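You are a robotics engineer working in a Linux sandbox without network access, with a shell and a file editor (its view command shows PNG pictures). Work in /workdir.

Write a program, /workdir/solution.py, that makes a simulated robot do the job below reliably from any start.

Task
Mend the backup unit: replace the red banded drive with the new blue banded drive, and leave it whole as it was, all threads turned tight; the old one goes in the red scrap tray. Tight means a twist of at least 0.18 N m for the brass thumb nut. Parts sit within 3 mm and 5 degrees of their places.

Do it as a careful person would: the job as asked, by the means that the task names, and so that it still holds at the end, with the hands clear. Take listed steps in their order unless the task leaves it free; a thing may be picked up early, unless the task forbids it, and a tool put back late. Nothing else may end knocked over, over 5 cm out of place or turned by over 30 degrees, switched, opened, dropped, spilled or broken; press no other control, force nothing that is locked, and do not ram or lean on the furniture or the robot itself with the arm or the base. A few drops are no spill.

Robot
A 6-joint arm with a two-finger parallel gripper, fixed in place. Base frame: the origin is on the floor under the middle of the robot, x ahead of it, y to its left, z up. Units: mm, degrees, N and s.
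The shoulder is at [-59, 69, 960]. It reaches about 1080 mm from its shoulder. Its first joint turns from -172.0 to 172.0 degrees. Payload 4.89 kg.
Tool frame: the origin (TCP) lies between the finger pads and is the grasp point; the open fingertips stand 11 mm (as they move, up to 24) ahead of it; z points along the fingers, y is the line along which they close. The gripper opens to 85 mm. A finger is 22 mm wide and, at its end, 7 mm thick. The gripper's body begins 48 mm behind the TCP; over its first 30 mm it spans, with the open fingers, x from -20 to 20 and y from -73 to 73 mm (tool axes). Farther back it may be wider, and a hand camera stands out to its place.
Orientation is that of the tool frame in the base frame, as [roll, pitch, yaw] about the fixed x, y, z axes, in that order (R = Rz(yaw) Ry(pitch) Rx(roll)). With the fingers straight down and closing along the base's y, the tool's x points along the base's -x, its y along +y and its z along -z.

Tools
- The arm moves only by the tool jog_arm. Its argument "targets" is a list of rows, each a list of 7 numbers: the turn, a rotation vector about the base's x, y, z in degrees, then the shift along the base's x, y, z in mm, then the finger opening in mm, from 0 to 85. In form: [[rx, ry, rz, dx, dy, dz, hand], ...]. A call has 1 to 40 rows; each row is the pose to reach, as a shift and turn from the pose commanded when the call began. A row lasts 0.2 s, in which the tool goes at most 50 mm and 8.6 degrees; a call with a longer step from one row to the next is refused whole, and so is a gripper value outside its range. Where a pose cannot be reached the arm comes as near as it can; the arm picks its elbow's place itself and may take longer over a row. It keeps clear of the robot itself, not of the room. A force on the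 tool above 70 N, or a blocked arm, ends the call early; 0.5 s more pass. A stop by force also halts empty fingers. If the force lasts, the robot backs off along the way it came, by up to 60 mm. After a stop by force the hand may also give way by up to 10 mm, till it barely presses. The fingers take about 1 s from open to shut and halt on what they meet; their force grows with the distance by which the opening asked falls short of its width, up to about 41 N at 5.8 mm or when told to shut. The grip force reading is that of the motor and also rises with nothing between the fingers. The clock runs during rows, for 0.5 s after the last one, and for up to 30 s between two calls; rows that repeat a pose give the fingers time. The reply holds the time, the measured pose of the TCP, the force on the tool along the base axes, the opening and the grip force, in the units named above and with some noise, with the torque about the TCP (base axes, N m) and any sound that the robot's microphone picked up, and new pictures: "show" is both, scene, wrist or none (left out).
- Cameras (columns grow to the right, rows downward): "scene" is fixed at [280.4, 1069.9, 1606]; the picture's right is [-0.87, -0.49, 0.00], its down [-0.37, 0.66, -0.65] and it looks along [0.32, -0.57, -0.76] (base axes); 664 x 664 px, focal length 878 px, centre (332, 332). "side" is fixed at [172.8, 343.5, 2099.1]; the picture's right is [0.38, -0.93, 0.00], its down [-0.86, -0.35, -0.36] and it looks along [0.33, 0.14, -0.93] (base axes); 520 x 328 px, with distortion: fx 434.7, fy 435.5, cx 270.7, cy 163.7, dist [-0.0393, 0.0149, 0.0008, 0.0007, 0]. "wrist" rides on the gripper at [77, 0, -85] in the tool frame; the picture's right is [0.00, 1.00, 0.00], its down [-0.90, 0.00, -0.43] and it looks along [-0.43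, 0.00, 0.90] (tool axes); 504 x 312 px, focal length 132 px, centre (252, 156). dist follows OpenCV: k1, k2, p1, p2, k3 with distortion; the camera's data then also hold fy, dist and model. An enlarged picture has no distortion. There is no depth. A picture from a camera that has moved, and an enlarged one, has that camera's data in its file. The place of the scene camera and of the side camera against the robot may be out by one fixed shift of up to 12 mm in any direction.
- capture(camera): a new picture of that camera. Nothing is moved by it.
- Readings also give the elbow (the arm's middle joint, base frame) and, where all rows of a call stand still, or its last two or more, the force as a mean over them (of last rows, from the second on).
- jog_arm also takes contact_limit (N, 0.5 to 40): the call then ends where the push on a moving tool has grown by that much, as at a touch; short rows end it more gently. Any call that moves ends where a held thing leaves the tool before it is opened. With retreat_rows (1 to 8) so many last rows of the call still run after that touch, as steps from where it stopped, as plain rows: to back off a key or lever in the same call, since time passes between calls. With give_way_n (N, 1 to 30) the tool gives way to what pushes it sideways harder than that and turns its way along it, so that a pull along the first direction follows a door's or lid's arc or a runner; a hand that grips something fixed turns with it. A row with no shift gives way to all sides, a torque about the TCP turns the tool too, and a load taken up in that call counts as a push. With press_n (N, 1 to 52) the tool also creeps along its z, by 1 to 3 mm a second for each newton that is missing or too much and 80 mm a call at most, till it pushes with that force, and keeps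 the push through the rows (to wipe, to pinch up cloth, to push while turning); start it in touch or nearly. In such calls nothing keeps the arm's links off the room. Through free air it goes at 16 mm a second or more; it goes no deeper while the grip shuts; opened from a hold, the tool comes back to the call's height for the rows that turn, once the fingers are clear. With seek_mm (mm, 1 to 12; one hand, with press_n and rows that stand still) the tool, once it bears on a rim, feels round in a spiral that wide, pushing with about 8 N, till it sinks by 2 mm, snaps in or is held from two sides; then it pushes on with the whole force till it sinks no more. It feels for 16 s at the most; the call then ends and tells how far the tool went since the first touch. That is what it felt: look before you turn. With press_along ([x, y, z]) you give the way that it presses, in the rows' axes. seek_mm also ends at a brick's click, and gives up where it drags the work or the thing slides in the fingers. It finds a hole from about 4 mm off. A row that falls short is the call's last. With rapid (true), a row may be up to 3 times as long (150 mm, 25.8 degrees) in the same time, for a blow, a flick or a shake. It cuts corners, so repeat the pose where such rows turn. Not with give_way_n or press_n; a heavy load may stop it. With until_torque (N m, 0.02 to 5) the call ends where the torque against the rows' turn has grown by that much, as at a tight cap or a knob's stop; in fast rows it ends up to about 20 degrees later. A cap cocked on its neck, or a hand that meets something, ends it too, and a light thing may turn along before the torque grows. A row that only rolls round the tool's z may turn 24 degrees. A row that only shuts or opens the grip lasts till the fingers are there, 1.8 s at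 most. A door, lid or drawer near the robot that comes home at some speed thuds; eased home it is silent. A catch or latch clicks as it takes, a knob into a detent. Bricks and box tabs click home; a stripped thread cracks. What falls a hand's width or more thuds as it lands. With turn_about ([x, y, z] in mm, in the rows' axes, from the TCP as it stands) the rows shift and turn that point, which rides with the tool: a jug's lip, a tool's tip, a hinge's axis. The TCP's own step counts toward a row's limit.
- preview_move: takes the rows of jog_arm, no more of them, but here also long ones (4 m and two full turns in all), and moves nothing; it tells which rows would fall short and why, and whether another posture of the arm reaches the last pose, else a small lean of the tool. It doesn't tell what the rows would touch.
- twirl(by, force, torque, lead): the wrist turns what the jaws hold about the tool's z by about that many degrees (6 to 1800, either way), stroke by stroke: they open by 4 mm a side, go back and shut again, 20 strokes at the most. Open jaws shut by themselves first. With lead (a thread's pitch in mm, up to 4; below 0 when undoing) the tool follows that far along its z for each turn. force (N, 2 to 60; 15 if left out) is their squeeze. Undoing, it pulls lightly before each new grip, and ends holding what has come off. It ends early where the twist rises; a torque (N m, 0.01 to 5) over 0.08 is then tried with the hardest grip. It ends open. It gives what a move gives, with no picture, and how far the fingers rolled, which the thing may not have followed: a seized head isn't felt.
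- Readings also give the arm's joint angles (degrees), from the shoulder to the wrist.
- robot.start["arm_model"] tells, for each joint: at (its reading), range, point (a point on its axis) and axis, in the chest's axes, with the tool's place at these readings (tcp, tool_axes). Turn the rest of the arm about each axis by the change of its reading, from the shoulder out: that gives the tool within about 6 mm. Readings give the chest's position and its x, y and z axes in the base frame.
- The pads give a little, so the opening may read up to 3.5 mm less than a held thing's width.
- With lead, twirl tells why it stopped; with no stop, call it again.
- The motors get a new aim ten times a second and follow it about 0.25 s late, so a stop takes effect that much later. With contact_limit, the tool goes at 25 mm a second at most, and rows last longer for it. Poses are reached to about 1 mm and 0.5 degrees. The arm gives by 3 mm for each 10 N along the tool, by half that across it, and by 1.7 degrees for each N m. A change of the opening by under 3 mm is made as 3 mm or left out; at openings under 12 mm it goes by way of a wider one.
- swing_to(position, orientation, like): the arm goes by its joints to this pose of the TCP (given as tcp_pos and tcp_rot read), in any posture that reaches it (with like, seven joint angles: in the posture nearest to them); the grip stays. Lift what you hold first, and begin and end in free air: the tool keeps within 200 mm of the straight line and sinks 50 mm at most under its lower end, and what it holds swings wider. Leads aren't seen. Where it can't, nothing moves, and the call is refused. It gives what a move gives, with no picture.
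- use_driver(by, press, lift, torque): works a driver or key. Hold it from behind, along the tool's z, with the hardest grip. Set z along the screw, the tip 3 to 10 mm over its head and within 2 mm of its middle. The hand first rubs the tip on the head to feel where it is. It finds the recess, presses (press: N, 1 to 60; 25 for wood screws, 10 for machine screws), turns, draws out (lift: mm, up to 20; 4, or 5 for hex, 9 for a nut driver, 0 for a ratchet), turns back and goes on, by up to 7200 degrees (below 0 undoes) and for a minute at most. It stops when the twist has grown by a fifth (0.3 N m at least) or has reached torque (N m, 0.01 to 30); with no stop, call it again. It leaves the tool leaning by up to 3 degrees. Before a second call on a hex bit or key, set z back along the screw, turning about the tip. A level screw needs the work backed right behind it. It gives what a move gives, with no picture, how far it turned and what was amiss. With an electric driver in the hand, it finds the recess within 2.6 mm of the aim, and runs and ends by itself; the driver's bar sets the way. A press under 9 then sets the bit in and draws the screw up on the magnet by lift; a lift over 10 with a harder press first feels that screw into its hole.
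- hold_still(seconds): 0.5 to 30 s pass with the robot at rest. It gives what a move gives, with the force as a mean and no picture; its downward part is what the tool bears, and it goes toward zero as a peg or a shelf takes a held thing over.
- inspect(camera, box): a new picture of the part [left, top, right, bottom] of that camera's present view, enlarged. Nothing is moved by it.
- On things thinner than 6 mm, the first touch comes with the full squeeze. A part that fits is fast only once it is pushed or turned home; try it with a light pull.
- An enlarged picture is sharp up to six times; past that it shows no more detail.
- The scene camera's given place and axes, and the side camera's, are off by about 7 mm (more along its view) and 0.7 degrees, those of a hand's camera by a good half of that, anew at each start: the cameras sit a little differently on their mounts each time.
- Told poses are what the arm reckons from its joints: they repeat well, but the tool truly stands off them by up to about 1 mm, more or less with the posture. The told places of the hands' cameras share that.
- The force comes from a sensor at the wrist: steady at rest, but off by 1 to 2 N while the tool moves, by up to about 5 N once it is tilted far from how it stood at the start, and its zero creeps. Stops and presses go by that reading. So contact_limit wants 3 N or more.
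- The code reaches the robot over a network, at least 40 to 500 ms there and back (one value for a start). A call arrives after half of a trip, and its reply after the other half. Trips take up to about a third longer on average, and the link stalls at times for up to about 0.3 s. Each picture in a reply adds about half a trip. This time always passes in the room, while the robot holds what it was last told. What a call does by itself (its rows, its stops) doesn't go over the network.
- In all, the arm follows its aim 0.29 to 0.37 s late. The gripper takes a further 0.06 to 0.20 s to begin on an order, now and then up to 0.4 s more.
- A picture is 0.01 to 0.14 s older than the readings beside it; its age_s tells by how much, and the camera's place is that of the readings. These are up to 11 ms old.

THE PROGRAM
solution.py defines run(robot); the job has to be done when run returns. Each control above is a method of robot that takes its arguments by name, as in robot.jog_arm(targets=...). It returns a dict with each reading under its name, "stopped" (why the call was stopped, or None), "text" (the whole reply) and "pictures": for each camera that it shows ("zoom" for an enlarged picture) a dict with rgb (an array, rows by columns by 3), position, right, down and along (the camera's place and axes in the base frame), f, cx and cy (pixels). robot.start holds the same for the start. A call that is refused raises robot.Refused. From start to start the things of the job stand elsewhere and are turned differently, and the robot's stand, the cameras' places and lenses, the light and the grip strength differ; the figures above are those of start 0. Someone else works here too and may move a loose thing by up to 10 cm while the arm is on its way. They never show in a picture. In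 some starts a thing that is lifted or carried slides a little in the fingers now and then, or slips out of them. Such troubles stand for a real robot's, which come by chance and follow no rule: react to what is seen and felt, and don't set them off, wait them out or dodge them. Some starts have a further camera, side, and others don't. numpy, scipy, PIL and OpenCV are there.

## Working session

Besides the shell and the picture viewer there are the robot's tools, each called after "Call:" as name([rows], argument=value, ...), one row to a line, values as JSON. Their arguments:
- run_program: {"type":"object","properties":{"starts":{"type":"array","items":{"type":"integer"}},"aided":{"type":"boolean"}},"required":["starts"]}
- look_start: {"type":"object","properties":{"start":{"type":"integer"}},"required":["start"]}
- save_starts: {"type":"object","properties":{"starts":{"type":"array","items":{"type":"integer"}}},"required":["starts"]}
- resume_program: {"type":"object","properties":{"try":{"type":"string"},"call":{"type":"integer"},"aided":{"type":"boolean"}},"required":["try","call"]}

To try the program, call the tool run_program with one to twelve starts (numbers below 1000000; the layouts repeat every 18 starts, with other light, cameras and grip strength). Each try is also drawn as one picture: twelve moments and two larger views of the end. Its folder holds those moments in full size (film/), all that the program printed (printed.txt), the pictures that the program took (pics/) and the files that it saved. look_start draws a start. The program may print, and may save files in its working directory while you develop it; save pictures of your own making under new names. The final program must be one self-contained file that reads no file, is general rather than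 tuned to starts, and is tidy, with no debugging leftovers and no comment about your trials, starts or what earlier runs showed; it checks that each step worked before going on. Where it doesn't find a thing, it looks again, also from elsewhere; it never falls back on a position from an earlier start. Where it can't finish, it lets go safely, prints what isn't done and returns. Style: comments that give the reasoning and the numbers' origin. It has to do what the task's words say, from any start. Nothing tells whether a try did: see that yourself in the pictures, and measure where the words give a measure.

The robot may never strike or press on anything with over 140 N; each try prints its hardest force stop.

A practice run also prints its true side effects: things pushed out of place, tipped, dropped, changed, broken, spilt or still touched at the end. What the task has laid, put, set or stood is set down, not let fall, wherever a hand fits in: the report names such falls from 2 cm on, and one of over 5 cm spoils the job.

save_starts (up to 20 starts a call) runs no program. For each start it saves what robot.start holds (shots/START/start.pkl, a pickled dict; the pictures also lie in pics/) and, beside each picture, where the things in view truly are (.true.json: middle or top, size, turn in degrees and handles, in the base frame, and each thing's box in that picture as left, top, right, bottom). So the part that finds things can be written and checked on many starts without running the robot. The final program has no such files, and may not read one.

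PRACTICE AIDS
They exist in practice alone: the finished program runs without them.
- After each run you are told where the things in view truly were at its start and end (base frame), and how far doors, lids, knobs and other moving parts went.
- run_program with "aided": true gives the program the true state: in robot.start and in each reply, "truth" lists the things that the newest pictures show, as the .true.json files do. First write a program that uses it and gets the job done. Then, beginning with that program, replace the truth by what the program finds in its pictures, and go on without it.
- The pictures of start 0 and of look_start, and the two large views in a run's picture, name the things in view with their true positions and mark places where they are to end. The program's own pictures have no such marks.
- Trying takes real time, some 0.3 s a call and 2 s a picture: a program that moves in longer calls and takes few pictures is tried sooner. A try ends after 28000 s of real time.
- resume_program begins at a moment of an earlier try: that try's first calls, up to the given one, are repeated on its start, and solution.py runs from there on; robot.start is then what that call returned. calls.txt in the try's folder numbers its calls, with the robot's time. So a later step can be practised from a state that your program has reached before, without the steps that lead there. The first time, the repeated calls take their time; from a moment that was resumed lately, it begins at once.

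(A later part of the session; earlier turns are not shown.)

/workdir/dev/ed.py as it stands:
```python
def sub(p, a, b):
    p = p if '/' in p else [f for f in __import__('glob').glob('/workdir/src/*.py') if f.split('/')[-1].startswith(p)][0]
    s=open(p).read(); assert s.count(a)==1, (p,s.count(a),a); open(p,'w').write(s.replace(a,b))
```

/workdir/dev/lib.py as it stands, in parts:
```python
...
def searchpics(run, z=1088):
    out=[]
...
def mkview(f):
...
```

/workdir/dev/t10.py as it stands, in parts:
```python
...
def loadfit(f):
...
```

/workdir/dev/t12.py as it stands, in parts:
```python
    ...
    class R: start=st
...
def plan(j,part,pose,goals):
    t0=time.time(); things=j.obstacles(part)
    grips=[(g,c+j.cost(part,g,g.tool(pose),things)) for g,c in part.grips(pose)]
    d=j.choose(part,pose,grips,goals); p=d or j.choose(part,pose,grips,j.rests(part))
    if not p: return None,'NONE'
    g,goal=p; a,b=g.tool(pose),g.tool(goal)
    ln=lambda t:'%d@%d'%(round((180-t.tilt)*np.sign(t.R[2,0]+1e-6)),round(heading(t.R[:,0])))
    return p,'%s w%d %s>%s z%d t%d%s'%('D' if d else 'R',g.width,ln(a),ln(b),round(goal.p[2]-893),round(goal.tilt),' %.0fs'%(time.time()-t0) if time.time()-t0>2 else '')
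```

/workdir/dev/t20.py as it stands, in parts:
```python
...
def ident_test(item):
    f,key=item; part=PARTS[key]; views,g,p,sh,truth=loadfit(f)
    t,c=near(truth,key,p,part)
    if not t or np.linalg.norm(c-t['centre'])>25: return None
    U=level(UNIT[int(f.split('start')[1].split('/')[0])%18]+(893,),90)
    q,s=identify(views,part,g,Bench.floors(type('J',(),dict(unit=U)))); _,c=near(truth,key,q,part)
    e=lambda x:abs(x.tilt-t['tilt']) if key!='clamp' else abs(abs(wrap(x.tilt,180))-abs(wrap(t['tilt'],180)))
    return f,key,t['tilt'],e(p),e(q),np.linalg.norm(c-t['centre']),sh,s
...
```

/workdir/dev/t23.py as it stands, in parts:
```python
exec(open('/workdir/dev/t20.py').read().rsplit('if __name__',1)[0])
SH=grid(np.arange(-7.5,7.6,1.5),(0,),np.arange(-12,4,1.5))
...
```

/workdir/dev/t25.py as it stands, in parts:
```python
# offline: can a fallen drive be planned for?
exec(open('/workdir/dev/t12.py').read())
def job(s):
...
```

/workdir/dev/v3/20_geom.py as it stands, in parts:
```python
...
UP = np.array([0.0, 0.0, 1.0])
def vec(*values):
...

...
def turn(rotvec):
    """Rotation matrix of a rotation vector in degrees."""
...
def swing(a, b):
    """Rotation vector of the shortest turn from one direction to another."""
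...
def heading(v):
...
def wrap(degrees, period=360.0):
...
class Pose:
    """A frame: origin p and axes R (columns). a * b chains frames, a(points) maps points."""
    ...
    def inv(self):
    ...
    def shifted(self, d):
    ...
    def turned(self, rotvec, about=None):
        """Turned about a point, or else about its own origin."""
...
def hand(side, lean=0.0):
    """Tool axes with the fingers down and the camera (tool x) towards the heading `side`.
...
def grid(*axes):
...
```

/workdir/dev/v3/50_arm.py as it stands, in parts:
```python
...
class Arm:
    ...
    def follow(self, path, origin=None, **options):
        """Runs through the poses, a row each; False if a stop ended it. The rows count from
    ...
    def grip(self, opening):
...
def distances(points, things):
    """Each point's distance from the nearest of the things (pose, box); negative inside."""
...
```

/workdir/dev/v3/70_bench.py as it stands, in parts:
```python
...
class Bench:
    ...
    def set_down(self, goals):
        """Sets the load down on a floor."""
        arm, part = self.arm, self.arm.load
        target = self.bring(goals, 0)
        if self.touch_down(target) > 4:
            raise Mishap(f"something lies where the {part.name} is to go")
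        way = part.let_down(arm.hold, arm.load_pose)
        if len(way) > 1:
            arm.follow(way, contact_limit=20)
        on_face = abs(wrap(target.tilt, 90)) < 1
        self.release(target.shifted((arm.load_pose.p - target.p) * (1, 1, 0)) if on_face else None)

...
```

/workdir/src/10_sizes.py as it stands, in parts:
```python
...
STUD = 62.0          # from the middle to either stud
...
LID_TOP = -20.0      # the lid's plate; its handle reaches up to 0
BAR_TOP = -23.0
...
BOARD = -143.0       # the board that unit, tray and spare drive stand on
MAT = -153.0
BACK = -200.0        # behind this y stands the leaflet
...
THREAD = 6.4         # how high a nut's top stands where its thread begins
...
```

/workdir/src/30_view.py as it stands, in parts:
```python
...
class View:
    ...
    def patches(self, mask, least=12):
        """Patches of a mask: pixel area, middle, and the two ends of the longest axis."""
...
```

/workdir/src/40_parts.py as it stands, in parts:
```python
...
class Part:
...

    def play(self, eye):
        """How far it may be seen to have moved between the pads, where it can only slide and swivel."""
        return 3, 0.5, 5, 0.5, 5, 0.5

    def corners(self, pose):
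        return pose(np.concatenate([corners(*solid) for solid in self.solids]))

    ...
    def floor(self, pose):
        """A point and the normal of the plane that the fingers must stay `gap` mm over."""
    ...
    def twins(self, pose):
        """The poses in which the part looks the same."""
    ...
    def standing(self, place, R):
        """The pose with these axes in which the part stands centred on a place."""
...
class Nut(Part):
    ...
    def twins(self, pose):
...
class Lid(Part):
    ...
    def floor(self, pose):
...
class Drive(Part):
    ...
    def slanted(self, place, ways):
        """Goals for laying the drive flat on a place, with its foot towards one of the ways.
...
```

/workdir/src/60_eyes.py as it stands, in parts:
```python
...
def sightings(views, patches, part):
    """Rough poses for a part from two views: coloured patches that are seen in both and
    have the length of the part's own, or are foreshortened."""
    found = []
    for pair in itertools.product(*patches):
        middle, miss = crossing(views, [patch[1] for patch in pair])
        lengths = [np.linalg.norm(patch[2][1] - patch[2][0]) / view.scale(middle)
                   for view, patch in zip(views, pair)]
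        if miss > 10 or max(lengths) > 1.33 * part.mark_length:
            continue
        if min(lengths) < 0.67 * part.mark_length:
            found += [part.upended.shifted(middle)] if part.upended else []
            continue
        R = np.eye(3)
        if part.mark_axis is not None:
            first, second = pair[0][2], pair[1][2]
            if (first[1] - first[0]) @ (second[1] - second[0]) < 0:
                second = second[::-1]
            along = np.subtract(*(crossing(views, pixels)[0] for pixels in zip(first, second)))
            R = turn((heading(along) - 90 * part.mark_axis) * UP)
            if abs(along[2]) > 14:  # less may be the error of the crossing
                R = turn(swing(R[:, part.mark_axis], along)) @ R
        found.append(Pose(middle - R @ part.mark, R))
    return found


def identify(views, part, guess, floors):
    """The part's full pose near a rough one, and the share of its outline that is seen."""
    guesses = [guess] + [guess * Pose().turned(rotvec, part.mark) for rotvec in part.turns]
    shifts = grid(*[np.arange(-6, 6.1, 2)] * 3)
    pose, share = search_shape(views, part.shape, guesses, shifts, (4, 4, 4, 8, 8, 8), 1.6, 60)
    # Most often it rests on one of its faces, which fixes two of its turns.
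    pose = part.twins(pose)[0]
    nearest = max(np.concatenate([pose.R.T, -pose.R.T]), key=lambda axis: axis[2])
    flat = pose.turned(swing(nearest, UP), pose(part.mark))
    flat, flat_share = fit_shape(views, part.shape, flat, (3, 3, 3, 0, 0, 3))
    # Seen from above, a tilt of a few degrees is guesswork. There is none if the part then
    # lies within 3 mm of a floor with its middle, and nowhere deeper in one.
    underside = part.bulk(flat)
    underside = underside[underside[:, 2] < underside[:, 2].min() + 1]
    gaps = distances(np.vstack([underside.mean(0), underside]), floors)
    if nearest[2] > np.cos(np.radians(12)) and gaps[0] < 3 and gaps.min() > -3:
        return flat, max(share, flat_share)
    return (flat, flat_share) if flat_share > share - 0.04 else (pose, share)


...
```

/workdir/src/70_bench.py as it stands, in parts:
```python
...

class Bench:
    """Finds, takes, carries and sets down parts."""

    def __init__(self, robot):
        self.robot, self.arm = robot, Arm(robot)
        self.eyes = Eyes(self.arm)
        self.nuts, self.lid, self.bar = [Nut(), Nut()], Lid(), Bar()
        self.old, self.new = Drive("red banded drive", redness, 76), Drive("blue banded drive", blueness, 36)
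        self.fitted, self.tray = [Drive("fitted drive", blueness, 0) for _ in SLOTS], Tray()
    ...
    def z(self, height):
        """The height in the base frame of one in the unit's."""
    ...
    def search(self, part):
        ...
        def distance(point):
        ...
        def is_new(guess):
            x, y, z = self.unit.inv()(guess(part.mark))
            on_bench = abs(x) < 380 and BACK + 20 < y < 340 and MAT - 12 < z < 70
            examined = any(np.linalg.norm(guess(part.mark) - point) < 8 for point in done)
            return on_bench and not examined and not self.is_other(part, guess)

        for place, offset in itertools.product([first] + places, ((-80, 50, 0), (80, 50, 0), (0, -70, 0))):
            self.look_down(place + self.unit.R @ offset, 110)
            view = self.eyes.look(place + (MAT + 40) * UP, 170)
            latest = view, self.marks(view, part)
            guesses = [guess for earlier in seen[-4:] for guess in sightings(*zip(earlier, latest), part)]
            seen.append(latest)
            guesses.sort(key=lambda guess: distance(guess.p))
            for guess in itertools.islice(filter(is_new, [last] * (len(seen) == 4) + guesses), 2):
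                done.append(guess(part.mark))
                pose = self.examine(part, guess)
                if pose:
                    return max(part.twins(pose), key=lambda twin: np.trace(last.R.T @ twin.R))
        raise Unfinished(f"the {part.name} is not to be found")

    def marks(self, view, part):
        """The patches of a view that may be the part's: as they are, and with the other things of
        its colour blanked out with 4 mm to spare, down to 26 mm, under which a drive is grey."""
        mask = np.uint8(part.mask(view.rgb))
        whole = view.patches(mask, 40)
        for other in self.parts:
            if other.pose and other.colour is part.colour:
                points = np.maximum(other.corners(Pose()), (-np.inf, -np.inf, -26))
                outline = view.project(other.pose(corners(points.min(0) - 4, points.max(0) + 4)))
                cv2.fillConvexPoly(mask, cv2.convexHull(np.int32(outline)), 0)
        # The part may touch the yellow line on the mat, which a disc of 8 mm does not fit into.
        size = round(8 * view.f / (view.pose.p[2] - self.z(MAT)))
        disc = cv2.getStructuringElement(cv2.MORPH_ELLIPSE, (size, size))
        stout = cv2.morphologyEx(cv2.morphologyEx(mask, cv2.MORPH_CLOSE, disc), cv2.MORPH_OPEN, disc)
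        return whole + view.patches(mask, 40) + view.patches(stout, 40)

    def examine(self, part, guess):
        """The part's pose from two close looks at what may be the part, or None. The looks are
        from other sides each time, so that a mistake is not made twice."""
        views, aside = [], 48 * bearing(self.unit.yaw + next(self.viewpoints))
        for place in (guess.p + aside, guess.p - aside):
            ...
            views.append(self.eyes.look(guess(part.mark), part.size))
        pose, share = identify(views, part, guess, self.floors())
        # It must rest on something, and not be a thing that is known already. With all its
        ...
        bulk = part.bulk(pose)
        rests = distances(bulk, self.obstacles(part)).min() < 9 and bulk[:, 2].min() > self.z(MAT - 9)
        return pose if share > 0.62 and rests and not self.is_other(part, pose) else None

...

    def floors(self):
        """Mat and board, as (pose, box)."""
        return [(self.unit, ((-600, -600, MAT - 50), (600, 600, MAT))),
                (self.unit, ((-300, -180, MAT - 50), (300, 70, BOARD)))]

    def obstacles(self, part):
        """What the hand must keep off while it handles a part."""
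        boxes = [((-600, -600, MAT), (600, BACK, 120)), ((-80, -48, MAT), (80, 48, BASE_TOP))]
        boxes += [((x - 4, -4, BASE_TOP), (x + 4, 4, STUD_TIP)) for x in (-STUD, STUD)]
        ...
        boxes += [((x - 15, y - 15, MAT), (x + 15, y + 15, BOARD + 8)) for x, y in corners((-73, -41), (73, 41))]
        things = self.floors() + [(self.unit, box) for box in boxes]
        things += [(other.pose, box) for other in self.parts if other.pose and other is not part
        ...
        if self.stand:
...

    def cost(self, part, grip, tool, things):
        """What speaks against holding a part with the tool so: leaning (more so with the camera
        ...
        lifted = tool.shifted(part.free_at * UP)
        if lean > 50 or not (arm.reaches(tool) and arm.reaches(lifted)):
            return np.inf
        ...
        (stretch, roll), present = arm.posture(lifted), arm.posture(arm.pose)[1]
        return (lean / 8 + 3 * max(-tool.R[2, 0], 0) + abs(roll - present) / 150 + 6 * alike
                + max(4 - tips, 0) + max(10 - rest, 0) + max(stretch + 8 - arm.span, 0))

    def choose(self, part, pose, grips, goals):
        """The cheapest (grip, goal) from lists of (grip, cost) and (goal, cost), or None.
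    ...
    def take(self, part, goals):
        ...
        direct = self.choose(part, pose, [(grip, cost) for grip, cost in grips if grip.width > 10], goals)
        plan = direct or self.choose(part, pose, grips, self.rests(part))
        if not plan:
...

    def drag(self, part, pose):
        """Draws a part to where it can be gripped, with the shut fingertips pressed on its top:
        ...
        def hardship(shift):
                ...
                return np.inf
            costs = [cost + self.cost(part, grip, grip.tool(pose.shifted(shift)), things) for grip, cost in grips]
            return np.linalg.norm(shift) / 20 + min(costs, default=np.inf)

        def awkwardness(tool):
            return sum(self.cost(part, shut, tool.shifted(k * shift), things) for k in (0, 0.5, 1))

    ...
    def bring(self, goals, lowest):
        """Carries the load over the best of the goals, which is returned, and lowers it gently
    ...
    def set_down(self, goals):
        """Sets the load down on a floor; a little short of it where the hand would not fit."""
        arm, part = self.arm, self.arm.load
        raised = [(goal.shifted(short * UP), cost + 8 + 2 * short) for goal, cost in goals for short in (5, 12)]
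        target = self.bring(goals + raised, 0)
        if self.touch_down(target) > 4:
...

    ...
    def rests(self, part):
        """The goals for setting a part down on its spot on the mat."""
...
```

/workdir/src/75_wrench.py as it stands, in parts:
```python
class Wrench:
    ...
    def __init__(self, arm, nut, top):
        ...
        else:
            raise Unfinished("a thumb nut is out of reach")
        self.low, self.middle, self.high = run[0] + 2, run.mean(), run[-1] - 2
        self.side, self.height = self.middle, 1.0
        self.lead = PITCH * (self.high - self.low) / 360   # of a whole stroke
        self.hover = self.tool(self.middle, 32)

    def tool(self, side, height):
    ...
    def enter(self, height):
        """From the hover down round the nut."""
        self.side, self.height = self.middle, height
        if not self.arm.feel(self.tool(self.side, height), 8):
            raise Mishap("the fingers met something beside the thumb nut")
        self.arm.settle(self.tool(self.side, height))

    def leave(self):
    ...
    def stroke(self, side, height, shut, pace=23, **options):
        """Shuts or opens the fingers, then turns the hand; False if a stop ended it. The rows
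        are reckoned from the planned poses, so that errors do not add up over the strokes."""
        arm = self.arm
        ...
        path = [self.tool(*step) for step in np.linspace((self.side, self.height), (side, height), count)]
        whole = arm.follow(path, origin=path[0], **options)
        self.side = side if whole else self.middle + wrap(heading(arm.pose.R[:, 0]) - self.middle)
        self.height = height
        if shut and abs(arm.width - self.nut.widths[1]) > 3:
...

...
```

```bash
cd /workdir && for s in 1 4 11 12 15 16 22; do grep -vE '^  #' runs/024_start$s/log.txt | grep -A6 -m1 "> fit_new_drive" | grep -E "ident" | sed 's/ rv\[[^]]*\]//g; s/  */ /g'; done; f(){ grep -vE '^(  #|> twist|   < twist)' runs/024_start$1/log.txt | sed -n "/$2/,/$3/p" | grep -E "^DROP|^!!|< examine|> drag|choose w|in_hand|nut_height [0-9]|> undo|> run_down" | sed 's/ rv\[[^]]*\]//g; s/  */ /g; s/held \[[^]]*\] at//; s/ thumb nut//; s/| \[[^]]*883.0\][^|]*//' | cut -c1-150; }; echo == 12; f 12 "> refit_nut" "cannot be turned"; echo == 16;  f 16 "> refit_nut" "cannot be brought" | head -40
```

```text
 ident45 share 0.83 moved [-0.8 -2.3 2.1] -> [515.8 824.7 849.7] yaw 90.4 tilt 0.0 (5.7s)
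 ident43 share 0.93 moved [-0.1 -1.2 -6. ] -> [564.5 724.1 847.1] yaw 90.7 tilt 10.9 (5.6s)
 ident39 share 0.72 moved [ 0.4 -1.6 -0.2] -> [514.9 874.3 849.2] yaw 90.3 tilt 0.0 (6.1s)
 ident48 share 0.67 moved [ 0.3 -1. -1.2] -> [615.9 824.6 848.5] yaw 90.1 tilt 0.0 (7.5s)
 ident39 share 0.81 moved [ 0.9 -0.6 -1.2] -> [615.9 825.2 847.5] yaw 90.1 tilt 0.0 (6.1s)
 ident42 share 0.50 moved [-10.6 -1.7 -16.2] -> [566.8 660.8 815. ] yaw -91.1 tilt 165.4 (8.3s)
== 12
 < choose w26 goal [515. 765.7 899.8] yaw 90.1 tilt 0.0 tool -5@-90
 < in_hand  [298.7 813.8 775.5] yaw 90.1 tilt 0.2 TRUE [298.0, 814.0, 766.0] y130.0 t0 | [311.0, 572.0, 750.0] y47.0 t0
 < choose w26 goal [515. 765.7 899.8] yaw 90.1 tilt 0.0 tool -5@-90
DROP at [62. 31. 27.] low 7
!! Mishap the slipped out of the fingers
 < examine None TRUE [339.0, 760.0, 750.0] y73.0 t180 | [311.0, 572.0, 750.0] y47.0 t0
 < examine [338.8 759.9 738.7] yaw -2.0 tilt 180.0 TRUE [339.0, 760.0, 750.0] y73.0 t180 | [311.0, 572.0, 750.0] y47.0 t0
 < choose w26 goal [298.9 825.3 753.4] yaw 0.1 tilt 90.0 tool 50@90
 < in_hand  [347.7 759.1 753.6] yaw 56.3 tilt 178.2 TRUE [339.0, 760.0, 765.0] y72.0 t180 | [311.0, 572.0, 750.0] y47.0 t0
 < choose w26 goal [299.1 815.3 741. ] yaw 56.3 tilt 178.2 tool -40@176
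 < examine [290.3 816.1 753.5] yaw 169.4 tilt 0.0 TRUE 
> drag []
!! Mishap the open hand could not get at the
 < examine [290.2 816.1 739.3] yaw -3.9 tilt 180.0 TRUE 
 < choose w26 goal [298.9 825.3 753.4] yaw 0.1 tilt 90.0 tool 50@90
 < in_hand  [296.5 815.6 754.3] yaw 114.0 tilt 179.5 TRUE [291.0, 816.0, 766.0] y72.0 t180 | [311.0, 572.0, 750.0] y47.0 t0
 < choose w26 goal [298.9 815.3 740.6] yaw -156.0 tilt 179.5 tool -40@-96
 < choose w26 goal [308.9 815.3 753.4] yaw -89.9 tilt 90.0 tool 50@0
 < in_hand  [293.9 809.6 755.5] yaw -151.7 tilt 179.8 TRUE [297.0, 810.0, 766.0] y162.0 t180 | [311.0, 572.0, 750.0] y47.0 t0
 < choose w26 goal [298.9 815.3 740.5] yaw 118.3 tilt 179.8 tool -40@-92
 < choose w26 goal [308.9 815.3 753.4] yaw -57.1 tilt 90.0 tool 45@0
 < in_hand  [298.1 814.9 756.1] yaw 118.3 tilt 179.8 TRUE [299.0, 813.0, 766.0] y72.0 t180 | [311.0, 572.0, 750.0] y47.0 t0
 < choose w26 goal [308.9 815.3 753.4] yaw -57.1 tilt 90.0 tool 45@0
 < choose w26 goal [288.9 815.3 753.4] yaw 135.1 tilt 90.0 tool 0@0
 < in_hand  [311. 812.2 766.5] yaw 6.9 tilt 88.4 TRUE [299.0, 812.0, 769.0] y91.0 t90 | [311.0, 572.0, 750.0] y47.0 t0
 < choose w26 goal [298.9 805.3 753.4] yaw -153.3 tilt 90.0 tool 2@90
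!! Mishap the cannot be turned the right way up
 < choose w26 goal [515. 765.7 899.8] yaw 0.1 tilt 0.0 tool -45@-180
 < in_hand  [294.1 807.3 766.7] yaw 89.3 tilt 90.2 TRUE [294.0, 817.0, 768.0] y-1.0 t90 | [311.0, 572.0, 750.0] y47.0 t0
 < choose w26 goal [515. 765.7 899.8] yaw 0.1 tilt 0.0 tool -46@-180
 < in_hand  [516. 765.2 917.5] yaw 0.2 tilt 1.1 TRUE [515.0, 766.0, 907.0] y75.0 t3 | [311.0, 572.0, 750.0] y47.0 t0
 < nut_height 6.31
> run_down []
 < nut_height 0.0
 < choose w26 goal [515.2 641.7 899.8] yaw -29.9 tilt 0.0 tool 0@-120
 < in_hand  [311.5 571.4 776.7] yaw -29.8 tilt 0.6 TRUE [514.0, 766.0, 883.0] y46.0 t0 | [311.0, 572.0, 766.0] y47.0 t0
 < choose w26 goal [515.2 641.7 899.8] yaw -29.9 tilt 0.0 tool 0@-120
DROP at [-131.9 143.2 -117.9] low -138
!! Mishap the slipped out of the fingers
!! Mishap the arm did not get where it was sent
 < examine [379.7 568.4 760. ] yaw -73.3 tilt 0.0 TRUE [514.0, 766.0, 883.0] y46.0 t0 | [380.0, 569.0, 750.0] y27.0 t0
 < choose w26 goal [515.2 641.7 899.8] yaw -59.9 tilt 0.0 tool 0@-180
!! Mishap the slipped out of the fingers
 < examine [379. 574. 760.9] yaw 2.4 tilt 0.0 TRUE [514.0, 766.0, 883.0] y46.0 t0 | [379.0, 574.0, 750.0] y33.0 t0
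 < choose w26 goal [515.2 641.7 899.8] yaw -59.9 tilt 0.0 tool 0@150
 < in_hand  [378.8 573.3 775.9] yaw -59.9 tilt 0.5 TRUE [514.0, 766.0, 883.0] y46.0 t0 | [379.0, 574.0, 766.0] y33.0 t0
 < choose w26 goal [515.2 641.7 899.8] yaw -59.9 tilt 0.0 tool 0@150
 < in_hand  [515.5 641.6 917.5] yaw -59.8 tilt 0.6 TRUE [514.0, 766.0, 883.0] y46.0 t0 | [515.0, 642.0, 908.0] y33.0 t1
 < nut_height 5.79
> run_down []
 < nut_height 0.0
== 16
 < choose w26 goal [615. 716.1 899.5] yaw 90.0 tilt 0.0 tool -5@-120
 < in_hand  [409.6 771.6 775.4] yaw 92.2 tilt 0.3 TRUE [410.0, 771.0, 766.0] y-130.0 t0 | [410.0, 522.0, 750.0] y48.0 t0
 < choose w26 goal [615. 716.1 899.5] yaw 90.0 tilt 0.0 tool -5@-120
 < in_hand  [614.9 716.1 917. ] yaw 89.8 tilt 0.2 TRUE [615.0, 715.0, 907.0] y-132.0 t0 | [410.0, 522.0, 750.0] y48.0 t0
 < nut_height 5.81
> run_down []
!! Mishap the fingers did not close on the
 < nut_height 0.32
> undo []
 < in_hand  [616.4 717.5 919.9] yaw 78.4 tilt 0.6 TRUE [615.0, 715.0, 911.0] y5.0 t0 | [410.0, 522.0, 750.0] y48.0 t0
 < choose w26 goal [411. 774.1 760.1] yaw 60.0 tilt 0.0 tool -19@-146
 < choose w26 goal [615. 716.1 899.5] yaw 60.0 tilt 0.0 tool -5@-150
 < in_hand  [409.3 773.3 776. ] yaw 59.7 tilt 0.4 TRUE [409.0, 773.0, 766.0] y-13.0 t0 | [410.0, 522.0, 750.0] y48.0 t0
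 < choose w26 goal [615. 716.1 899.5] yaw 60.0 tilt 0.0 tool -5@-150
 < in_hand  [614.3 715.6 917.4] yaw 60.3 tilt 0.4 TRUE [614.0, 716.0, 908.0] y-13.0 t1 | [410.0, 522.0, 750.0] y48.0 t0
 < nut_height 5.38
> run_down []
!! Mishap the fingers did not close on the
 < nut_height 0.0
> undo []
 < in_hand  [616. 717.1 919.8] yaw 78.3 tilt 0.5 TRUE [615.0, 715.0, 911.0] y69.0 t0 | [410.0, 522.0, 750.0] y48.0 t0
 < choose w26 goal [411. 774.1 760.1] yaw 120.0 tilt 0.0 tool -20@-86
 < choose w26 goal [615. 716.1 899.5] yaw 90.0 tilt 0.0 tool -5@-120
 < in_hand  [412.1 772. 775.3] yaw 120.0 tilt 0.6 TRUE [412.0, 772.0, 765.0] y111.0 t1 | [410.0, 522.0, 750.0] y48.0 t0
 < choose w26 goal [615. 716.1 899.5] yaw 120.0 tilt 0.0 tool -6@-90
 < in_hand  [615.7 716.4 916.9] yaw 120.0 tilt 0.3 TRUE [616.0, 716.0, 907.0] y110.0 t1 | [410.0, 522.0, 750.0] y48.0 t0
 < nut_height 5.48
> run_down []
!! Mishap the fingers did not close on the
 < nut_height 0.0
> undo []
 < in_hand  [615.7 716.8 920. ] yaw 78.0 tilt 0.4 TRUE [615.0, 716.0, 910.0] y53.0 t0 | [410.0, 522.0, 750.0] y48.0 t0
 < choose w26 goal [411. 774.1 760.1] yaw 30.0 tilt 0.0 tool -20@-176
 < choose w26 goal [615. 716.1 899.5] yaw 60.0 tilt 0.0 tool -5@-150
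 < in_hand  [411.5 774.2 775.3] yaw 28.0 tilt 0.4 TRUE [411.0, 774.0, 766.0] y5.0 t0 | [410.0, 522.0, 750.0] y48.0 t0
 < choose w26 goal [615. 716.1 899.5] yaw 60.0 tilt 0.0 tool -5@-150
 < in_hand  [615.7 716. 917.8] yaw 60.2 tilt 0.2 TRUE [615.0, 716.0, 909.0] y37.0 t0 | [410.0, 522.0, 750.0] y48.0 t0
 < nut_height 5.65
> run_down []
!! Mishap the fingers did not close on the
```

```bash
cd /workdir && grep -m1 -B14 "did not close on the thumb" runs/024_start16/log.txt | sed 's/  */ /g; s/stopped in//' | cut -c1-150; for s in 12 15; do grep -hE "^  #" runs/024_start$s/log.txt | grep "torque grew" | sed 's/  */ /g; s/stopped in//' | cut -c1-130; done
```

```text
 #424 t811.6 [617.8 712. 911.7] [-179.6, 20.2, -49.4] F [ 0.7 2.4 -1.5] Mz 0.14 w 38.5 
 #425 t817.3 [610. 718.2 910.9] [-179.8, 20.4, 159.6] F [-0.2 -1.5 2. ] Mz 0.08 w 26.0  row 20: the torque grew by th 
 #426 t822.2 [617.9 711.7 911.8] [-179.7, 20.6, -49.5] F [ 0.8 1.5 -1.4] Mz 0.13 w 37.5 
 #427 t827.9 [610. 718.4 911.5] [-179.8, 20.5, 154.2] F [-0.4 -1. 1.9] Mz 0.13 w 26.0  row 20: the torque grew by th 
 #428 t832.8 [618.1 712. 912.9] [-179.6, 20.2, -49.6] F [ 0.3 2.2 -0.9] Mz 0.12 w 37.5 
 #429 t839.0 [610.1 718.6 912.4] [-179.7, 20.4, 154.4] F [-0.2 -0.7 1.5] Mz 0.09 w 26.0  row 20: the torque grew by th 
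 #430 t844.1 [618.4 712.4 913.2] [-179.6, 20.2, -49.6] F [ 1.1 1.9 -1.2] Mz 0.14 w 38.0 
 #431 t849.8 [610.3 718.3 912.9] [-179.7, 20.1, 154.2] F [-0.3 -1.8 1.3] Mz 0.08 w 25.5  row 20: the torque grew by th 
 #432 t855.0 [618.4 711.5 913.8] [-179.6, 20.2, -49.9] F [ 0.6 2. -1.2] Mz 0.13 w 38.5 
 #433 t860.6 [609.8 719. 913.6] [-179.7, 20.1, 153.9] F [-1. -1.8 1.1] Mz 0.11 w 25.2  row 20: the torque grew by th 
 #434 t865.7 [617.8 712.5 915. ] [-179.7, 19.9, -49.5] F [ 0.9 2.1 -1.1] Mz 0.14 w 38.5 
 #435 t871.4 [610.1 718.2 914.5] [-180.0, 20.3, 157.3] F [-0.3 -1.5 1.7] Mz 0.10 w 25.2  row 20: the torque grew by th 
 #436 t876.2 [618.3 711.7 916.1] [-179.9, 20.0, -49.3] F [ 0.9 1.5 -1.2] Mz 0.12 w 38.0 
 #437 t880.6 [610.8 713.4 919.9] [-179.8, 20.4, -161.5] F [ 0.9 -1.4 0.9] Mz 0.04 w 0.0  row 16: the held thing left t 
!! Mishap the fingers did not close on the thumb nut
 #603 t1343.5 [511.6 761.2 904.3] [179.8, 20.4, -118.1] F [-0.4 1.3 0.8] Mz -0.39 w 25.2  row 13: the torque grew by th 
 #605 t1349.0 [518.8 762.8 905.7] [-179.9, 20.5, -34.3] F [ 0.6 -1.7 -0.2] Mz -0.12 w 25.7  row 3: the torque grew by the 
 #707 t1575.9 [515.7 641.9 902.1] [-179.9, 0.1, -177.2] F [ 2.4 -0.3 0.4] Mz -0.11 w 25.2  row 22: the torque grew by th 
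 #709 t1581.3 [515.8 642.2 904.2] [180.0, 0.3, 28.3] F [ 1.7 -1.5 1. ] Mz -0.16 w 25.2  row 3: the torque grew by the 
```

```bash
cd /workdir && cat > /tmp/e.py <<'E'
exec(open('/workdir/dev/ed.py').read())
sub('75','''        self.side, self.height = self.middle, 1.0
''','''        self.side, self.height, self.halted = self.middle, 1.0, False
''')
sub('75','''        self.side, self.height = self.middle, height
''','''        self.side, self.height, self.halted = self.middle, height, False
''')
sub('75','''        """Shuts or opens the fingers, then turns the hand; False if a stop ended it. The rows
        are reckoned from the planned poses, so that errors do not add up over the strokes."""''',
'''        """Shuts or opens the fingers, then turns the hand. So that errors do not add up over the
        strokes, the rows count from the planned pose, or from where a stop has left the hand."""''')
sub('75','''        whole = arm.follow(path, origin=path[0], **options)
        self.side = side if whole else self.middle + wrap(heading(arm.pose.R[:, 0]) - self.middle)
''','''        path = [arm.pose] * self.halted + path
        self.halted = not arm.follow(path, origin=path[0], **options)
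        self.side = self.middle + wrap(heading(arm.pose.R[:, 0]) - self.middle) if self.halted else side
''')
sub('75','''thumb nut")
        return whole
''','''thumb nut")
''')
sub('70','if lean > 50 or not','if lean > 55 or not')
sub('70','''        return (lean / 8 + 3 * max(-tool.R[2, 0], 0) + abs(roll - present) / 150 + 6 * alike
''','''        return (lean / 8 + max(lean - 45, 0) + 3 * max(-tool.R[2, 0], 0) + abs(roll - present) / 150 + 6 * alike
''')
sub('70','self.z(MAT - 9)','self.z(MAT - 5)')
sub('60','''    # lies within 3 mm of a floor with its middle, and nowhere deeper in one.''','''    # lies within 4.5 mm of a floor with its middle, and nowhere deeper in one.''')
sub('60','''gaps[0] < 3 and gaps.min() > -3:
        return flat, max(share, flat_share)''','''gaps[0] < 4.5 and gaps.min() > -4.5:
        return flat.shifted(-gaps[0] * UP), max(share, flat_share)''')
# eased goals
sub('70','''class Bench:''','''def eased(goals):
    """The goals, and dearer ones a little short of them, for where the hand would not fit."""
    return goals + [(goal.shifted(short * UP), cost + 8 + 2 * short) for goal, cost in goals for short in (5, 12)]


class Bench:''')
sub('70','''        """Sets the load down on a floor; a little short of it where the hand would not fit."""
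        arm, part = self.arm, self.arm.load
        raised = [(goal.shifted(short * UP), cost + 8 + 2 * short) for goal, cost in goals for short in (5, 12)]
        target = self.bring(goals + raised, 0)''','''        """Sets the load down on a floor."""
        arm, part = self.arm, self.arm.load
        target = self.bring(eased(goals), 0)''')
sub('70','grips, self.rests(part))','grips, eased(self.rests(part)))')
# drag fallback
sub('70','''            costs = [cost + self.cost(part, grip, grip.tool(pose.shifted(shift)), things) for grip, cost in grips]
            return np.linalg.norm(shift) / 20 + min(costs, default=np.inf)
''','''            costs = [cost + self.cost(part, grip, grip.tool(pose.shifted(shift)), things) for grip, cost in grips]
            # Where no grip is in sight it is drawn into the open, and may settle another way there.
            room = min(distances(bulk + shift, things[1:]).min(), 50)
            return np.linalg.norm(shift) / 20 + min([*costs, 200 - room])
''')
# lettering
sub('70','''        return whole + view.patches(mask, 40) + view.patches(stout, 40)
''','''        return whole + view.patches(mask, 40) + view.patches(stout, 40) + part.lettering(view, disc)
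''')
sub('40','''    def corners(self, pose):''','''    def lettering(self, view, disc):
        return []

    def corners(self, pose):''')
sub('40','''    def play(self, eye):
        return super()''','''    def lettering(self, view, disc):
        """Patches for the band where it lies on its own colour: there it shows only by its
        white letters, which are narrower than the disc and half as long as the band."""
        colour = self.colour(view.rgb)
        filled = cv2.morphologyEx(colour, cv2.MORPH_CLOSE, disc)
        letters = cv2.morphologyEx(np.uint8((filled > 0.33) & (colour < 0.65 * filled)), cv2.MORPH_CLOSE, disc)
        return [(area, middle, 2 * ends - middle) for area, middle, ends in view.patches(letters, 80)]

    def play(self, eye):
        return super()''')
sub('/workdir/dev/t12.py','j.rests(part))','eased(j.rests(part)))')
sub('/workdir/dev/t12.py','d=j.choose(part,pose,grips,goals)','d=j.choose(part,pose,[g for g in grips if g[0].width>10],goals)')
E
python3 /tmp/e.py
cat > dev/t28.py <<'E'
exec(open('/workdir/dev/t25.py').read().rsplit('if __name__',1)[0])
j=job(15); part=j.old; V=[mkview(f) for f in searchpics('024_start33')[4:10]]
T=Pose((531,533,766),turn(146*UP)@turn([0,63,0])); 
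for s in (1,-1): print('true mark', (Pose((531,533,766),turn(146*UP)@turn([0,s*63,0])))([0,0,44]))
G=[]
for a,b in itertools.combinations(V,2):
    def lt(v):
        size=round(8*v.f/(v.pose.p[2]-740)); return part.lettering(v,cv2.getStructuringElement(cv2.MORPH_ELLIPSE,(size,size)))
    for g in sightings([a,b],[lt(a),lt(b)],part): print(g(part.mark), g.R[:,1]); G.append(g)
views=loadfit('runs/024_start33/f029.pkl')[0]
for g in [g for g in G if np.linalg.norm(g(part.mark)-(563,511,786))<15][:6]:
    p,s=identify(views,part,g,j.floors()); print(s,p([0,0,-50]),p.tilt,p.R[:,1])
E
python3 dev/t28.py
```

```text
true mark [498.5  554.92 785.98]
true mark [563.5  511.08 785.98]
[564.92 522.38 770.61] [0. 0. 1.]
[562.41 520.94 775.77] [0. 0. 1.]
[562.69 521.2  771.98] [0. 0. 1.]
[565.33 523.23 770.59] [0. 0. 1.]
[564.67 522.4  770.99] [0. 0. 1.]
[560.54 518.1  794.76] [-0.71 -0.68  0.19]
[527.43 463.23 822.56] [0.04 1.   0.  ]
[559.41 517.57 797.65] [-0.63 -0.78  0.  ]
[562.35 518.49 793.99] [-0.37 -0.64 -0.67]
[484.14 453.32 889.79] [0. 0. 1.]
[567.48 521.   785.11] [-0.51 -0.65 -0.56]
[ 288.49  419.09 1208.91] [0. 0. 1.]
[560.16 517.91 793.9 ] [-0.57 -0.82  0.  ]
[561.14 517.98 794.5 ] [-0.57 -0.82  0.  ]
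[559.99 435.44 765.97] [ 0.18  0.93 -0.31]
[559.61 518.44 796.03] [-0.73 -0.63  0.25]
[560.09 517.3  797.01] [-0.57 -0.82  0.  ]
[559.08 517.91 798.12] [-0.61 -0.76 -0.21]
[563.31 519.41 792.3 ] [-0.39 -0.65 -0.65]Traceback (most recent call last):
  File "/workdir/dev/t28.py", line 10, in <module>
    views=loadfit('runs/024_start33/f029.pkl')[0]
          ^^^^^^^
NameError: name 'loadfit' is not defined. Did you mean: 'loadpic'?
```

```bash
cd /workdir && cat > /tmp/e.py <<'E'
exec(open('/workdir/dev/ed.py').read())
sub('40','''narrower than the disc and half as long as the band."""''','''narrower than the disc and take up 30 of its 70 mm."""''')
sub('40','''[(area, middle, 2 * ends - middle) for area, middle, ends in view.patches(letters, 80)]''',
'''[(area, middle, middle + (ends - middle) * 70 / 30) for area, middle, ends in view.patches(letters, 80)]''')
sub('60','''        R = np.eye(3)
        if part.mark_axis is not None:''','''        axes = [np.eye(3)]
        if part.mark_axis is not None:''')
sub('60','''            R = turn((heading(along) - 90 * part.mark_axis) * UP)
            if abs(along[2]) > 14:  # less may be the error of the crossing
                R = turn(swing(R[:, part.mark_axis], along)) @ R
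        found.append(Pose(middle - R @ part.mark, R))
''','''            axes = [turn((heading(along) - 90 * part.mark_axis) * UP)]
            if abs(along[2]) > 14:  # even this may be the error of the crossing
                axes.append(turn(swing(axes[0][:, part.mark_axis], along)) @ axes[0])
        found += [Pose(middle - R @ part.mark, R) for R in axes]
''')
sub('70','''            examined = any(np.linalg.norm(guess(part.mark) - point) < 8 for point in done)
''','''            axis = part.mark_axis or 0
            examined = any(np.linalg.norm(guess(part.mark) - other(part.mark)) < 8
                           and abs(guess.R[:, axis] @ other.R[:, axis]) > np.cos(np.radians(12)) for other in done)
''')
sub('70','done.append(guess(part.mark))','done.append(guess)')
sub('70','guesses.sort(key=lambda guess: distance(guess.p))','guesses.sort(key=lambda guess: round(distance(guess(part.mark)) / 20))')
E
python3 /tmp/e.py; sed -i "2i exec(open('/workdir/dev/t10.py').read().split('if __name__')[0].split('\\\\n',1)[1])" dev/t28.py; sed -i 's/for g in sightings(\[a,b\],\[lt(a),lt(b)\],part): print.*/G+=sightings([a,b],[lt(a),lt(b)],part)/; s/print(s,p(/print(g.R[:,1],s,p(/' dev/t28.py; python3 dev/t28.py
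```

```text
true mark [498.5  554.92 785.98]
true mark [563.5  511.08 785.98]
[-0.58 -0.81  0.  ] 0.6991525423728814 [558.98 513.16 741.8 ] 1.2074182697257333e-06 [-0.55 -0.83  0.  ]
[-0.39 -0.54 -0.75] 0.5063559322033898 [558.99 513.18 740.86] 8.537736462515939e-07 [-0.55 -0.83 -0.  ]
[-0.57 -0.82  0.  ] 0.7172859450726979 [533.45 532.2  760.86] 54.90998714103273 [-0.55 -0.83 -0.06]
[-0.57 -0.82  0.  ] 0.701271186440678 [558.98 513.16 741.81] 8.537736462515939e-07 [-0.55 -0.83 -0.  ]
[-0.53 -0.85  0.  ] 0.6913996627318718 [533.54 536.78 765.11] 61.405233447145584 [-0.55 -0.83  0.01]
[-0.41 -0.66 -0.63] 0.41040462427745666 [550.09 501.65 818.33] 144.5286066213866 [-0.37 -0.76 -0.53]
```

```bash
cd /workdir && cat > /tmp/e.py <<'E'
exec(open('/workdir/dev/ed.py').read())
sub('60','''def identify(views, part, guess, floors):''','''def floors(unit):
    """Mat and board, as (pose, box)."""
    return [(unit, ((-600, -600, MAT - 300), (600, 600, MAT))), (unit, ((-300, -180, MAT - 50), (300, 70, BOARD)))]


def identify(views, part, guess, unit):''')
sub('60','''    guesses = [guess] + [guess * Pose().turned(rotvec, part.mark) for rotvec in part.turns]
''','''    turned = (guess * Pose().turned(rotvec, part.mark) for rotvec in part.turns)
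    guesses = [guess] + [pose for pose in turned if distances(part.corners(pose), floors(unit)).min() > -18]
''')
sub('60','underside]), floors)','underside]), floors(unit))')
sub('70','''    def floors(self):
        """Mat and board, as (pose, box)."""
        return [(self.unit, ((-600, -600, MAT - 50), (600, 600, MAT))),
                (self.unit, ((-300, -180, MAT - 50), (300, 70, BOARD)))]

''','')
sub('70','''while it handles a part."""
        boxes = [((-600, -600, MAT), (600, BACK''','''while it handles a part, as (pose, box); the mat first."""
        boxes = [((-600, -600, MAT), (600, BACK''')
sub('70','things = self.floors() +','things = floors(self.unit) +')
sub('70','guess, self.floors())','guess, self.unit)')
sub('/workdir/dev/t20.py',"Bench.floors(type('J',(),dict(unit=U)))","U")
sub('/workdir/dev/t28.py',"j.floors()","j.unit")
E
python3 /tmp/e.py;  python3 dev/t28.py
cat > dev/t29.py <<'E'
# offline: plan a whole recovery for parts in random resting poses
exec(open('/workdir/dev/t25.py').read().rsplit('if __name__',1)[0])
def settle(part,pose,U):
    """drop flat on the nearest face"""
    pose=part.twins(pose)[0]
    c=(part.corners(Pose()).min(0)+part.corners(Pose()).max(0))/2
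    if isinstance(part,Bar): ax=[pose.R[:,2],-pose.R[:,2]] if abs(pose.R[2,2])>0.45 else [pose.R[:,1],-pose.R[:,1]]
    elif isinstance(part,Drive): ax=[pose.R[:,0],-pose.R[:,0]] if abs(pose.R[2,1])<0.98 else [pose.R[:,1],-pose.R[:,1]]
    else: ax=np.concatenate([pose.R.T,-pose.R.T])
    R=turn(swing(max(ax,key=lambda a:a[2]),UP))@pose.R
    l=U.inv()(pose(c)); return part.standing(U([l[0],l[1],BOARD if l[1]<70 and abs(l[0])<300 else MAT]),R)
def lower(j,part,pose):
    T=j.obstacles(part); pts=np.concatenate([grid(*(np.linspace(a,b,int((b-a)/3)+2) for a,b in zip(*s))) for s in part.solids])
    z=150
    while z>-20:
        d=distances(pose.shifted(z*UP)(pts),T).min()
        if d<0.3: break
        z-=max(d*0.9,0.3)
    return pose.shifted(z*UP),z
def trial(a):
    s,k,kind=a; rng=np.random.default_rng(k); j=job(s); U=j.unit
    part=dict(nut=j.nuts[k%2],bar=j.bar,red=j.old,blue=j.new)[kind.split('-')[0]]; part.pose=None; post=kind.split('-')[1]
    if kind.startswith('nut') and k%4<2:
        j.lid.pose=U.shifted(LID_TOP*UP); j.bar.pose=U.shifted(BAR_TOP*UP)
    for _ in range(500):
        x=dict(nut=(-170,170),bar=(-40,40),red=(-240,20),blue=(-20,220))[kind.split('-')[0]]; x=rng.uniform(*x); y=rng.uniform(55,150) if k%2 else rng.uniform(55,290 if kind[:3] in('nut','bar') else 200)
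        if kind.startswith('nut'): R=turn(rng.uniform(0,360)*UP)@turn([dict(up=0,down=180,side=90,cone=47)[post],0,0])
        elif kind.startswith('bar'):
            R=turn(rng.normal(0,3 if post=='lean' else 15)*UP)@turn([dict(flat=0,side=90,lean=-rng.uniform(35,58))[post],0,0])
            if post=='lean': y=77
        else:
            way=rng.normal(90,10) if post=='edge' else rng.choice([0,180])+rng.normal(0,30)
            R=turn(way*UP)@turn([0,90,0])@turn((90*(post=='edge')+180*rng.integers(2))*UP)
            if post=='lean': R=turn([-rng.uniform(6,10),0,0])@R; y=rng.uniform(80,100)
        pose,z=lower(j,part,part.standing(U([x,y,MAT]),U.R@R))
        if z<1 or post=='lean' and z<4 or 9<z<11 and y<70: break
    goals={'nut':lambda:part.goals(U*Pose([STUD*(1-2*(k%2)),0,THREAD])),'bar':lambda:part.goals(U.shifted(BAR_TOP*UP)),'red':lambda:j.old.slanted(j.tray.pose([0,0,-22]),j.tray.pose.yaw+vec(0,180)),
      'blu':lambda:[g for sh in range(0,41,5) for g in part.goals(j.slot.shifted(sh*UP),sh/2)]}[kind[:3]]()
    out=[]
    for _ in range(6):
        p,txt=plan(j,part,pose,goals)
        if p:
            out.append(txt)
            if txt[0]=='D': break
            pose=settle(part,p[1],U); continue
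        def travel(t): raise Dragged
        j.travel=travel
        try: j.drag(part,pose); out.append('STUCK'); break
        except Dragged as e:
            tb=e.__traceback__.tb_next.tb_frame.f_locals; pose=settle(part,pose.shifted(tb['shift']),U); out.append('drag%s'%(U.R.T@tb['shift'])[:2].round())
    return s,k,kind,round(x),round(y),out
if __name__=='__main__':
    from multiprocessing import Pool
    kinds=sys.argv[2].split(',') if len(sys.argv)>2 else 'nut-up nut-down nut-side nut-cone bar-flat bar-side bar-lean red-flat red-edge red-lean blue-flat blue-edge blue-lean'.split()
    with Pool(2) as P: R=P.map(trial,[(s,100*s+k,kind) for kind in kinds for s in (1,4,15,11,12) for k in range(int(sys.argv[1]))],1)
    import collections
    for kind in kinds: print(kind,dict(collections.Counter(''.join(o[0] for o in r[-1]) for r in R if r[2]==kind)))
    for r in R:
        if r[-1][-1][0]!='D' or len(r[-1])>4: print(*r)
E
time python3 dev/t29.py 6
```

```text
true mark [498.5  554.92 785.98]
true mark [563.5  511.08 785.98]
[-0.58 -0.81  0.  ] 0.6930860033726813 [533.54 536.77 765.11] 61.40469918344859 [-0.55 -0.83  0.01]
[-0.39 -0.54 -0.75] 0.42919389978213507 [550.81 486.59 811.04] 134.34099295113504 [-0.45 -0.54 -0.71]
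[-0.57 -0.82  0.  ] 0.9671848013816926 [530.78 532.71 764.96] 61.521878825742384 [-0.55 -0.83  0.01]
[-0.57 -0.82  0.  ] 0.9060869565217391 [530.69 532.77 764.95] 61.79947376157728 [-0.56 -0.83  0.01]
[-0.53 -0.85  0.  ] 0.7495682210708118 [531.03 533.04 765.22] 61.517688294960706 [-0.55 -0.83  0.04]
[-0.41 -0.66 -0.63] 0.41040462427745666 [550.09 501.65 818.33] 144.5286066213866 [-0.37 -0.76 -0.53]
nut-up {'D': 30}
nut-down {'RD': 21, 'RRD': 9}
nut-side {'RD': 13, 'D': 16, 'dRD': 1}
nut-cone {'D': 27, 'dRD': 2, 'RD': 1}
bar-flat {'D': 25, 'dD': 5}
bar-side {'RD': 24, 'dRD': 6}
bar-lean {'dD': 20, 'D': 10}
red-flat {'D': 28, 'dD': 2}
red-edge {'RD': 28, 'dRD': 2}
red-lean {'D': 7, 'dD': 22, 'ddD': 1}
blue-flat {'RD': 6, 'RRRRRR': 8, 'D': 14, 'dRRRRR': 1, 'dD': 1}
blue-edge {'RD': 29, 'dRD': 1}
blue-lean {'RD': 9, 'D': 5, 'ddD': 1, 'dD': 4, 'RRRRRR': 9, 'dRD': 1, 'dRRRRR': 1}
1 102 blue-flat 18 140 ['R w70 -10@-122>-10@180 z-148 t90', 'R w70 0@180>0@180 z-148 t90', 'R w70 0@180>0@180 z-148 t90', 'R w70 0@180>0@180 z-148 t90', 'R w70 0@180>0@180 z-148 t90', 'R w70 0@180>0@180 z-148 t90']
1 103 blue-flat 85 146 ['R w70 0@150>0@180 z-148 t90', 'R w70 0@180>0@180 z-148 t90', 'R w70 0@180>0@180 z-148 t90', 'R w70 0@180>0@180 z-148 t90', 'R w70 0@180>0@180 z-148 t90', 'R w70 0@180>0@180 z-148 t90']
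4 400 blue-flat 28 144 ['R w70 0@-86>0@-90 z-148 t90', 'R w70 0@-90>0@-90 z-148 t90', 'R w70 0@-90>0@-90 z-148 t90', 'R w70 0@-90>0@-90 z-148 t90', 'R w70 0@-90>0@-90 z-148 t90', 'R w70 0@-90>0@-90 z-148 t90']
4 404 blue-flat 183 139 ['R w70 25@103>25@90 z-148 t90', 'R w70 0@-90>0@-90 z-148 t90', 'R w70 0@-90>0@-90 z-148 t90', 'R w70 0@-90>0@-90 z-148 t90', 'R w70 0@-90>0@-90 z-148 t90', 'R w70 0@-90>0@-90 z-148 t90']
4 405 blue-flat 60 107 ['drag[-0. 40.]', 'R w70 0@-88>0@-90 z-148 t90', 'R w70 0@-90>0@-90 z-148 t90', 'R w70 0@-90>0@-90 z-148 t90', 'R w70 0@-90>0@-90 z-148 t90', 'R w70 0@-90>0@-90 z-148 t90']
15 1503 blue-flat 201 116 ['R w70 25@100>25@90 z-148 t90', 'R w70 0@-90>0@-90 z-148 t90', 'R w70 0@-90>0@-90 z-148 t90', 'R w70 0@-90>0@-90 z-148 t90', 'R w70 0@-90>0@-90 z-148 t90', 'R w70 0@-90>0@-90 z-148 t90']
15 1505 blue-flat 204 126 ['R w70 30@114>30@90 z-148 t90', 'R w70 0@-90>0@-90 z-148 t90', 'R w70 0@-90>0@-90 z-148 t90', 'R w70 0@-90>0@-90 z-148 t90', 'R w70 0@-90>0@-90 z-148 t90', 'R w70 0@-90>0@-90 z-148 t90']
12 1200 blue-flat 167 140 ['R w70 15@77>15@90 z-148 t90', 'R w70 0@-90>0@-90 z-148 t90', 'R w70 0@-90>0@-90 z-148 t90', 'R w70 0@-90>0@-90 z-148 t90', 'R w70 0@-90>0@-90 z-148 t90', 'R w70 0@-90>0@-90 z-148 t90']
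12 1204 blue-flat 61 176 ['R w70 0@-103>0@-90 z-148 t90', 'R w70 0@-90>0@-90 z-148 t90', 'R w70 0@-90>0@-90 z-148 t90', 'R w70 0@-90>0@-90 z-148 t90', 'R w70 0@-90>0@-90 z-148 t90', 'R w70 0@-90>0@-90 z-148 t90']
4 401 blue-lean 179 98 ['R w70 27@94>25@90 z-148 t90', 'R w70 0@-90>0@-90 z-148 t90', 'R w70 0@-90>0@-90 z-148 t90', 'R w70 0@-90>0@-90 z-148 t90', 'R w70 0@-90>0@-90 z-148 t90', 'R w70 0@-90>0@-90 z-148 t90']
4 402 blue-lean 136 97 ['R w70 12@98>11@90 z-148 t90', 'R w70 0@-90>0@-90 z-148 t90', 'R w70 0@-90>0@-90 z-148 t90', 'R w70 0@-90>0@-90 z-148 t90', 'R w70 0@-90>0@-90 z-148 t90', 'R w70 0@-90>0@-90 z-148 t90']
4 404 blue-lean 183 84 ['R w70 26@107>27@90 z-148 t90', 'R w70 0@-90>0@-90 z-148 t90', 'R w70 0@-90>0@-90 z-148 t90', 'R w70 0@-90>0@-90 z-148 t90', 'R w70 0@-90>0@-90 z-148 t90', 'R w70 0@-90>0@-90 z-148 t90']
4 405 blue-lean 193 90 ['R w70 31@94>30@90 z-148 t90', 'R w70 0@-90>0@-90 z-148 t90', 'R w70 0@-90>0@-90 z-148 t90', 'R w70 0@-90>0@-90 z-148 t90', 'R w70 0@-90>0@-90 z-148 t90', 'R w70 0@-90>0@-90 z-148 t90']
15 1500 blue-lean 149 98 ['R w70 22@82>18@90 z-148 t90', 'R w70 0@-90>0@-90 z-148 t90', 'R w70 0@-90>0@-90 z-148 t90', 'R w70 0@-90>0@-90 z-148 t90', 'R w70 0@-90>0@-90 z-148 t90', 'R w70 0@-90>0@-90 z-148 t90']
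15 1503 blue-lean 201 89 ['R w70 27@105>27@90 z-148 t90', 'R w70 0@-90>0@-90 z-148 t90', 'R w70 0@-90>0@-90 z-148 t90', 'R w70 0@-90>0@-90 z-148 t90', 'R w70 0@-90>0@-90 z-148 t90', 'R w70 0@-90>0@-90 z-148 t90']
12 1200 blue-lean 167 96 ['R w70 18@91>15@90 z-148 t90', 'R w70 0@-90>0@-90 z-148 t90', 'R w70 0@-90>0@-90 z-148 t90', 'R w70 0@-90>0@-90 z-148 t90', 'R w70 0@-90>0@-90 z-148 t90', 'R w70 0@-90>0@-90 z-148 t90']
12 1202 blue-lean 56 94 ['R w70 18@-81>-2@-90 z-122 t75', 'R w70 0@-90>0@-90 z-148 t90', 'R w70 0@-90>0@-90 z-148 t90', 'R w70 0@-90>0@-90 z-148 t90', 'R w70 0@-90>0@-90 z-148 t90', 'R w70 0@-90>0@-90 z-148 t90']
12 1204 blue-lean 176 97 ['drag[-0. 40.]', 'R w70 -15@-128>-15@180 z-148 t90', 'R w70 0@180>0@180 z-148 t90', 'R w70 0@180>0@180 z-148 t90', 'R w70 0@180>0@180 z-148 t90', 'R w70 0@180>0@180 z-148 t90']
12 1205 blue-lean 173 86 ['R w70 18@96>16@90 z-148 t90', 'R w70 0@-90>0@-90 z-148 t90', 'R w70 0@-90>0@-90 z-148 t90', 'R w70 0@-90>0@-90 z-148 t90', 'R w70 0@-90>0@-90 z-148 t90', 'R w70 0@-90>0@-90 z-148 t90']
real	3m21.350s
user	6m15.007s
sys	0m24.172s
```

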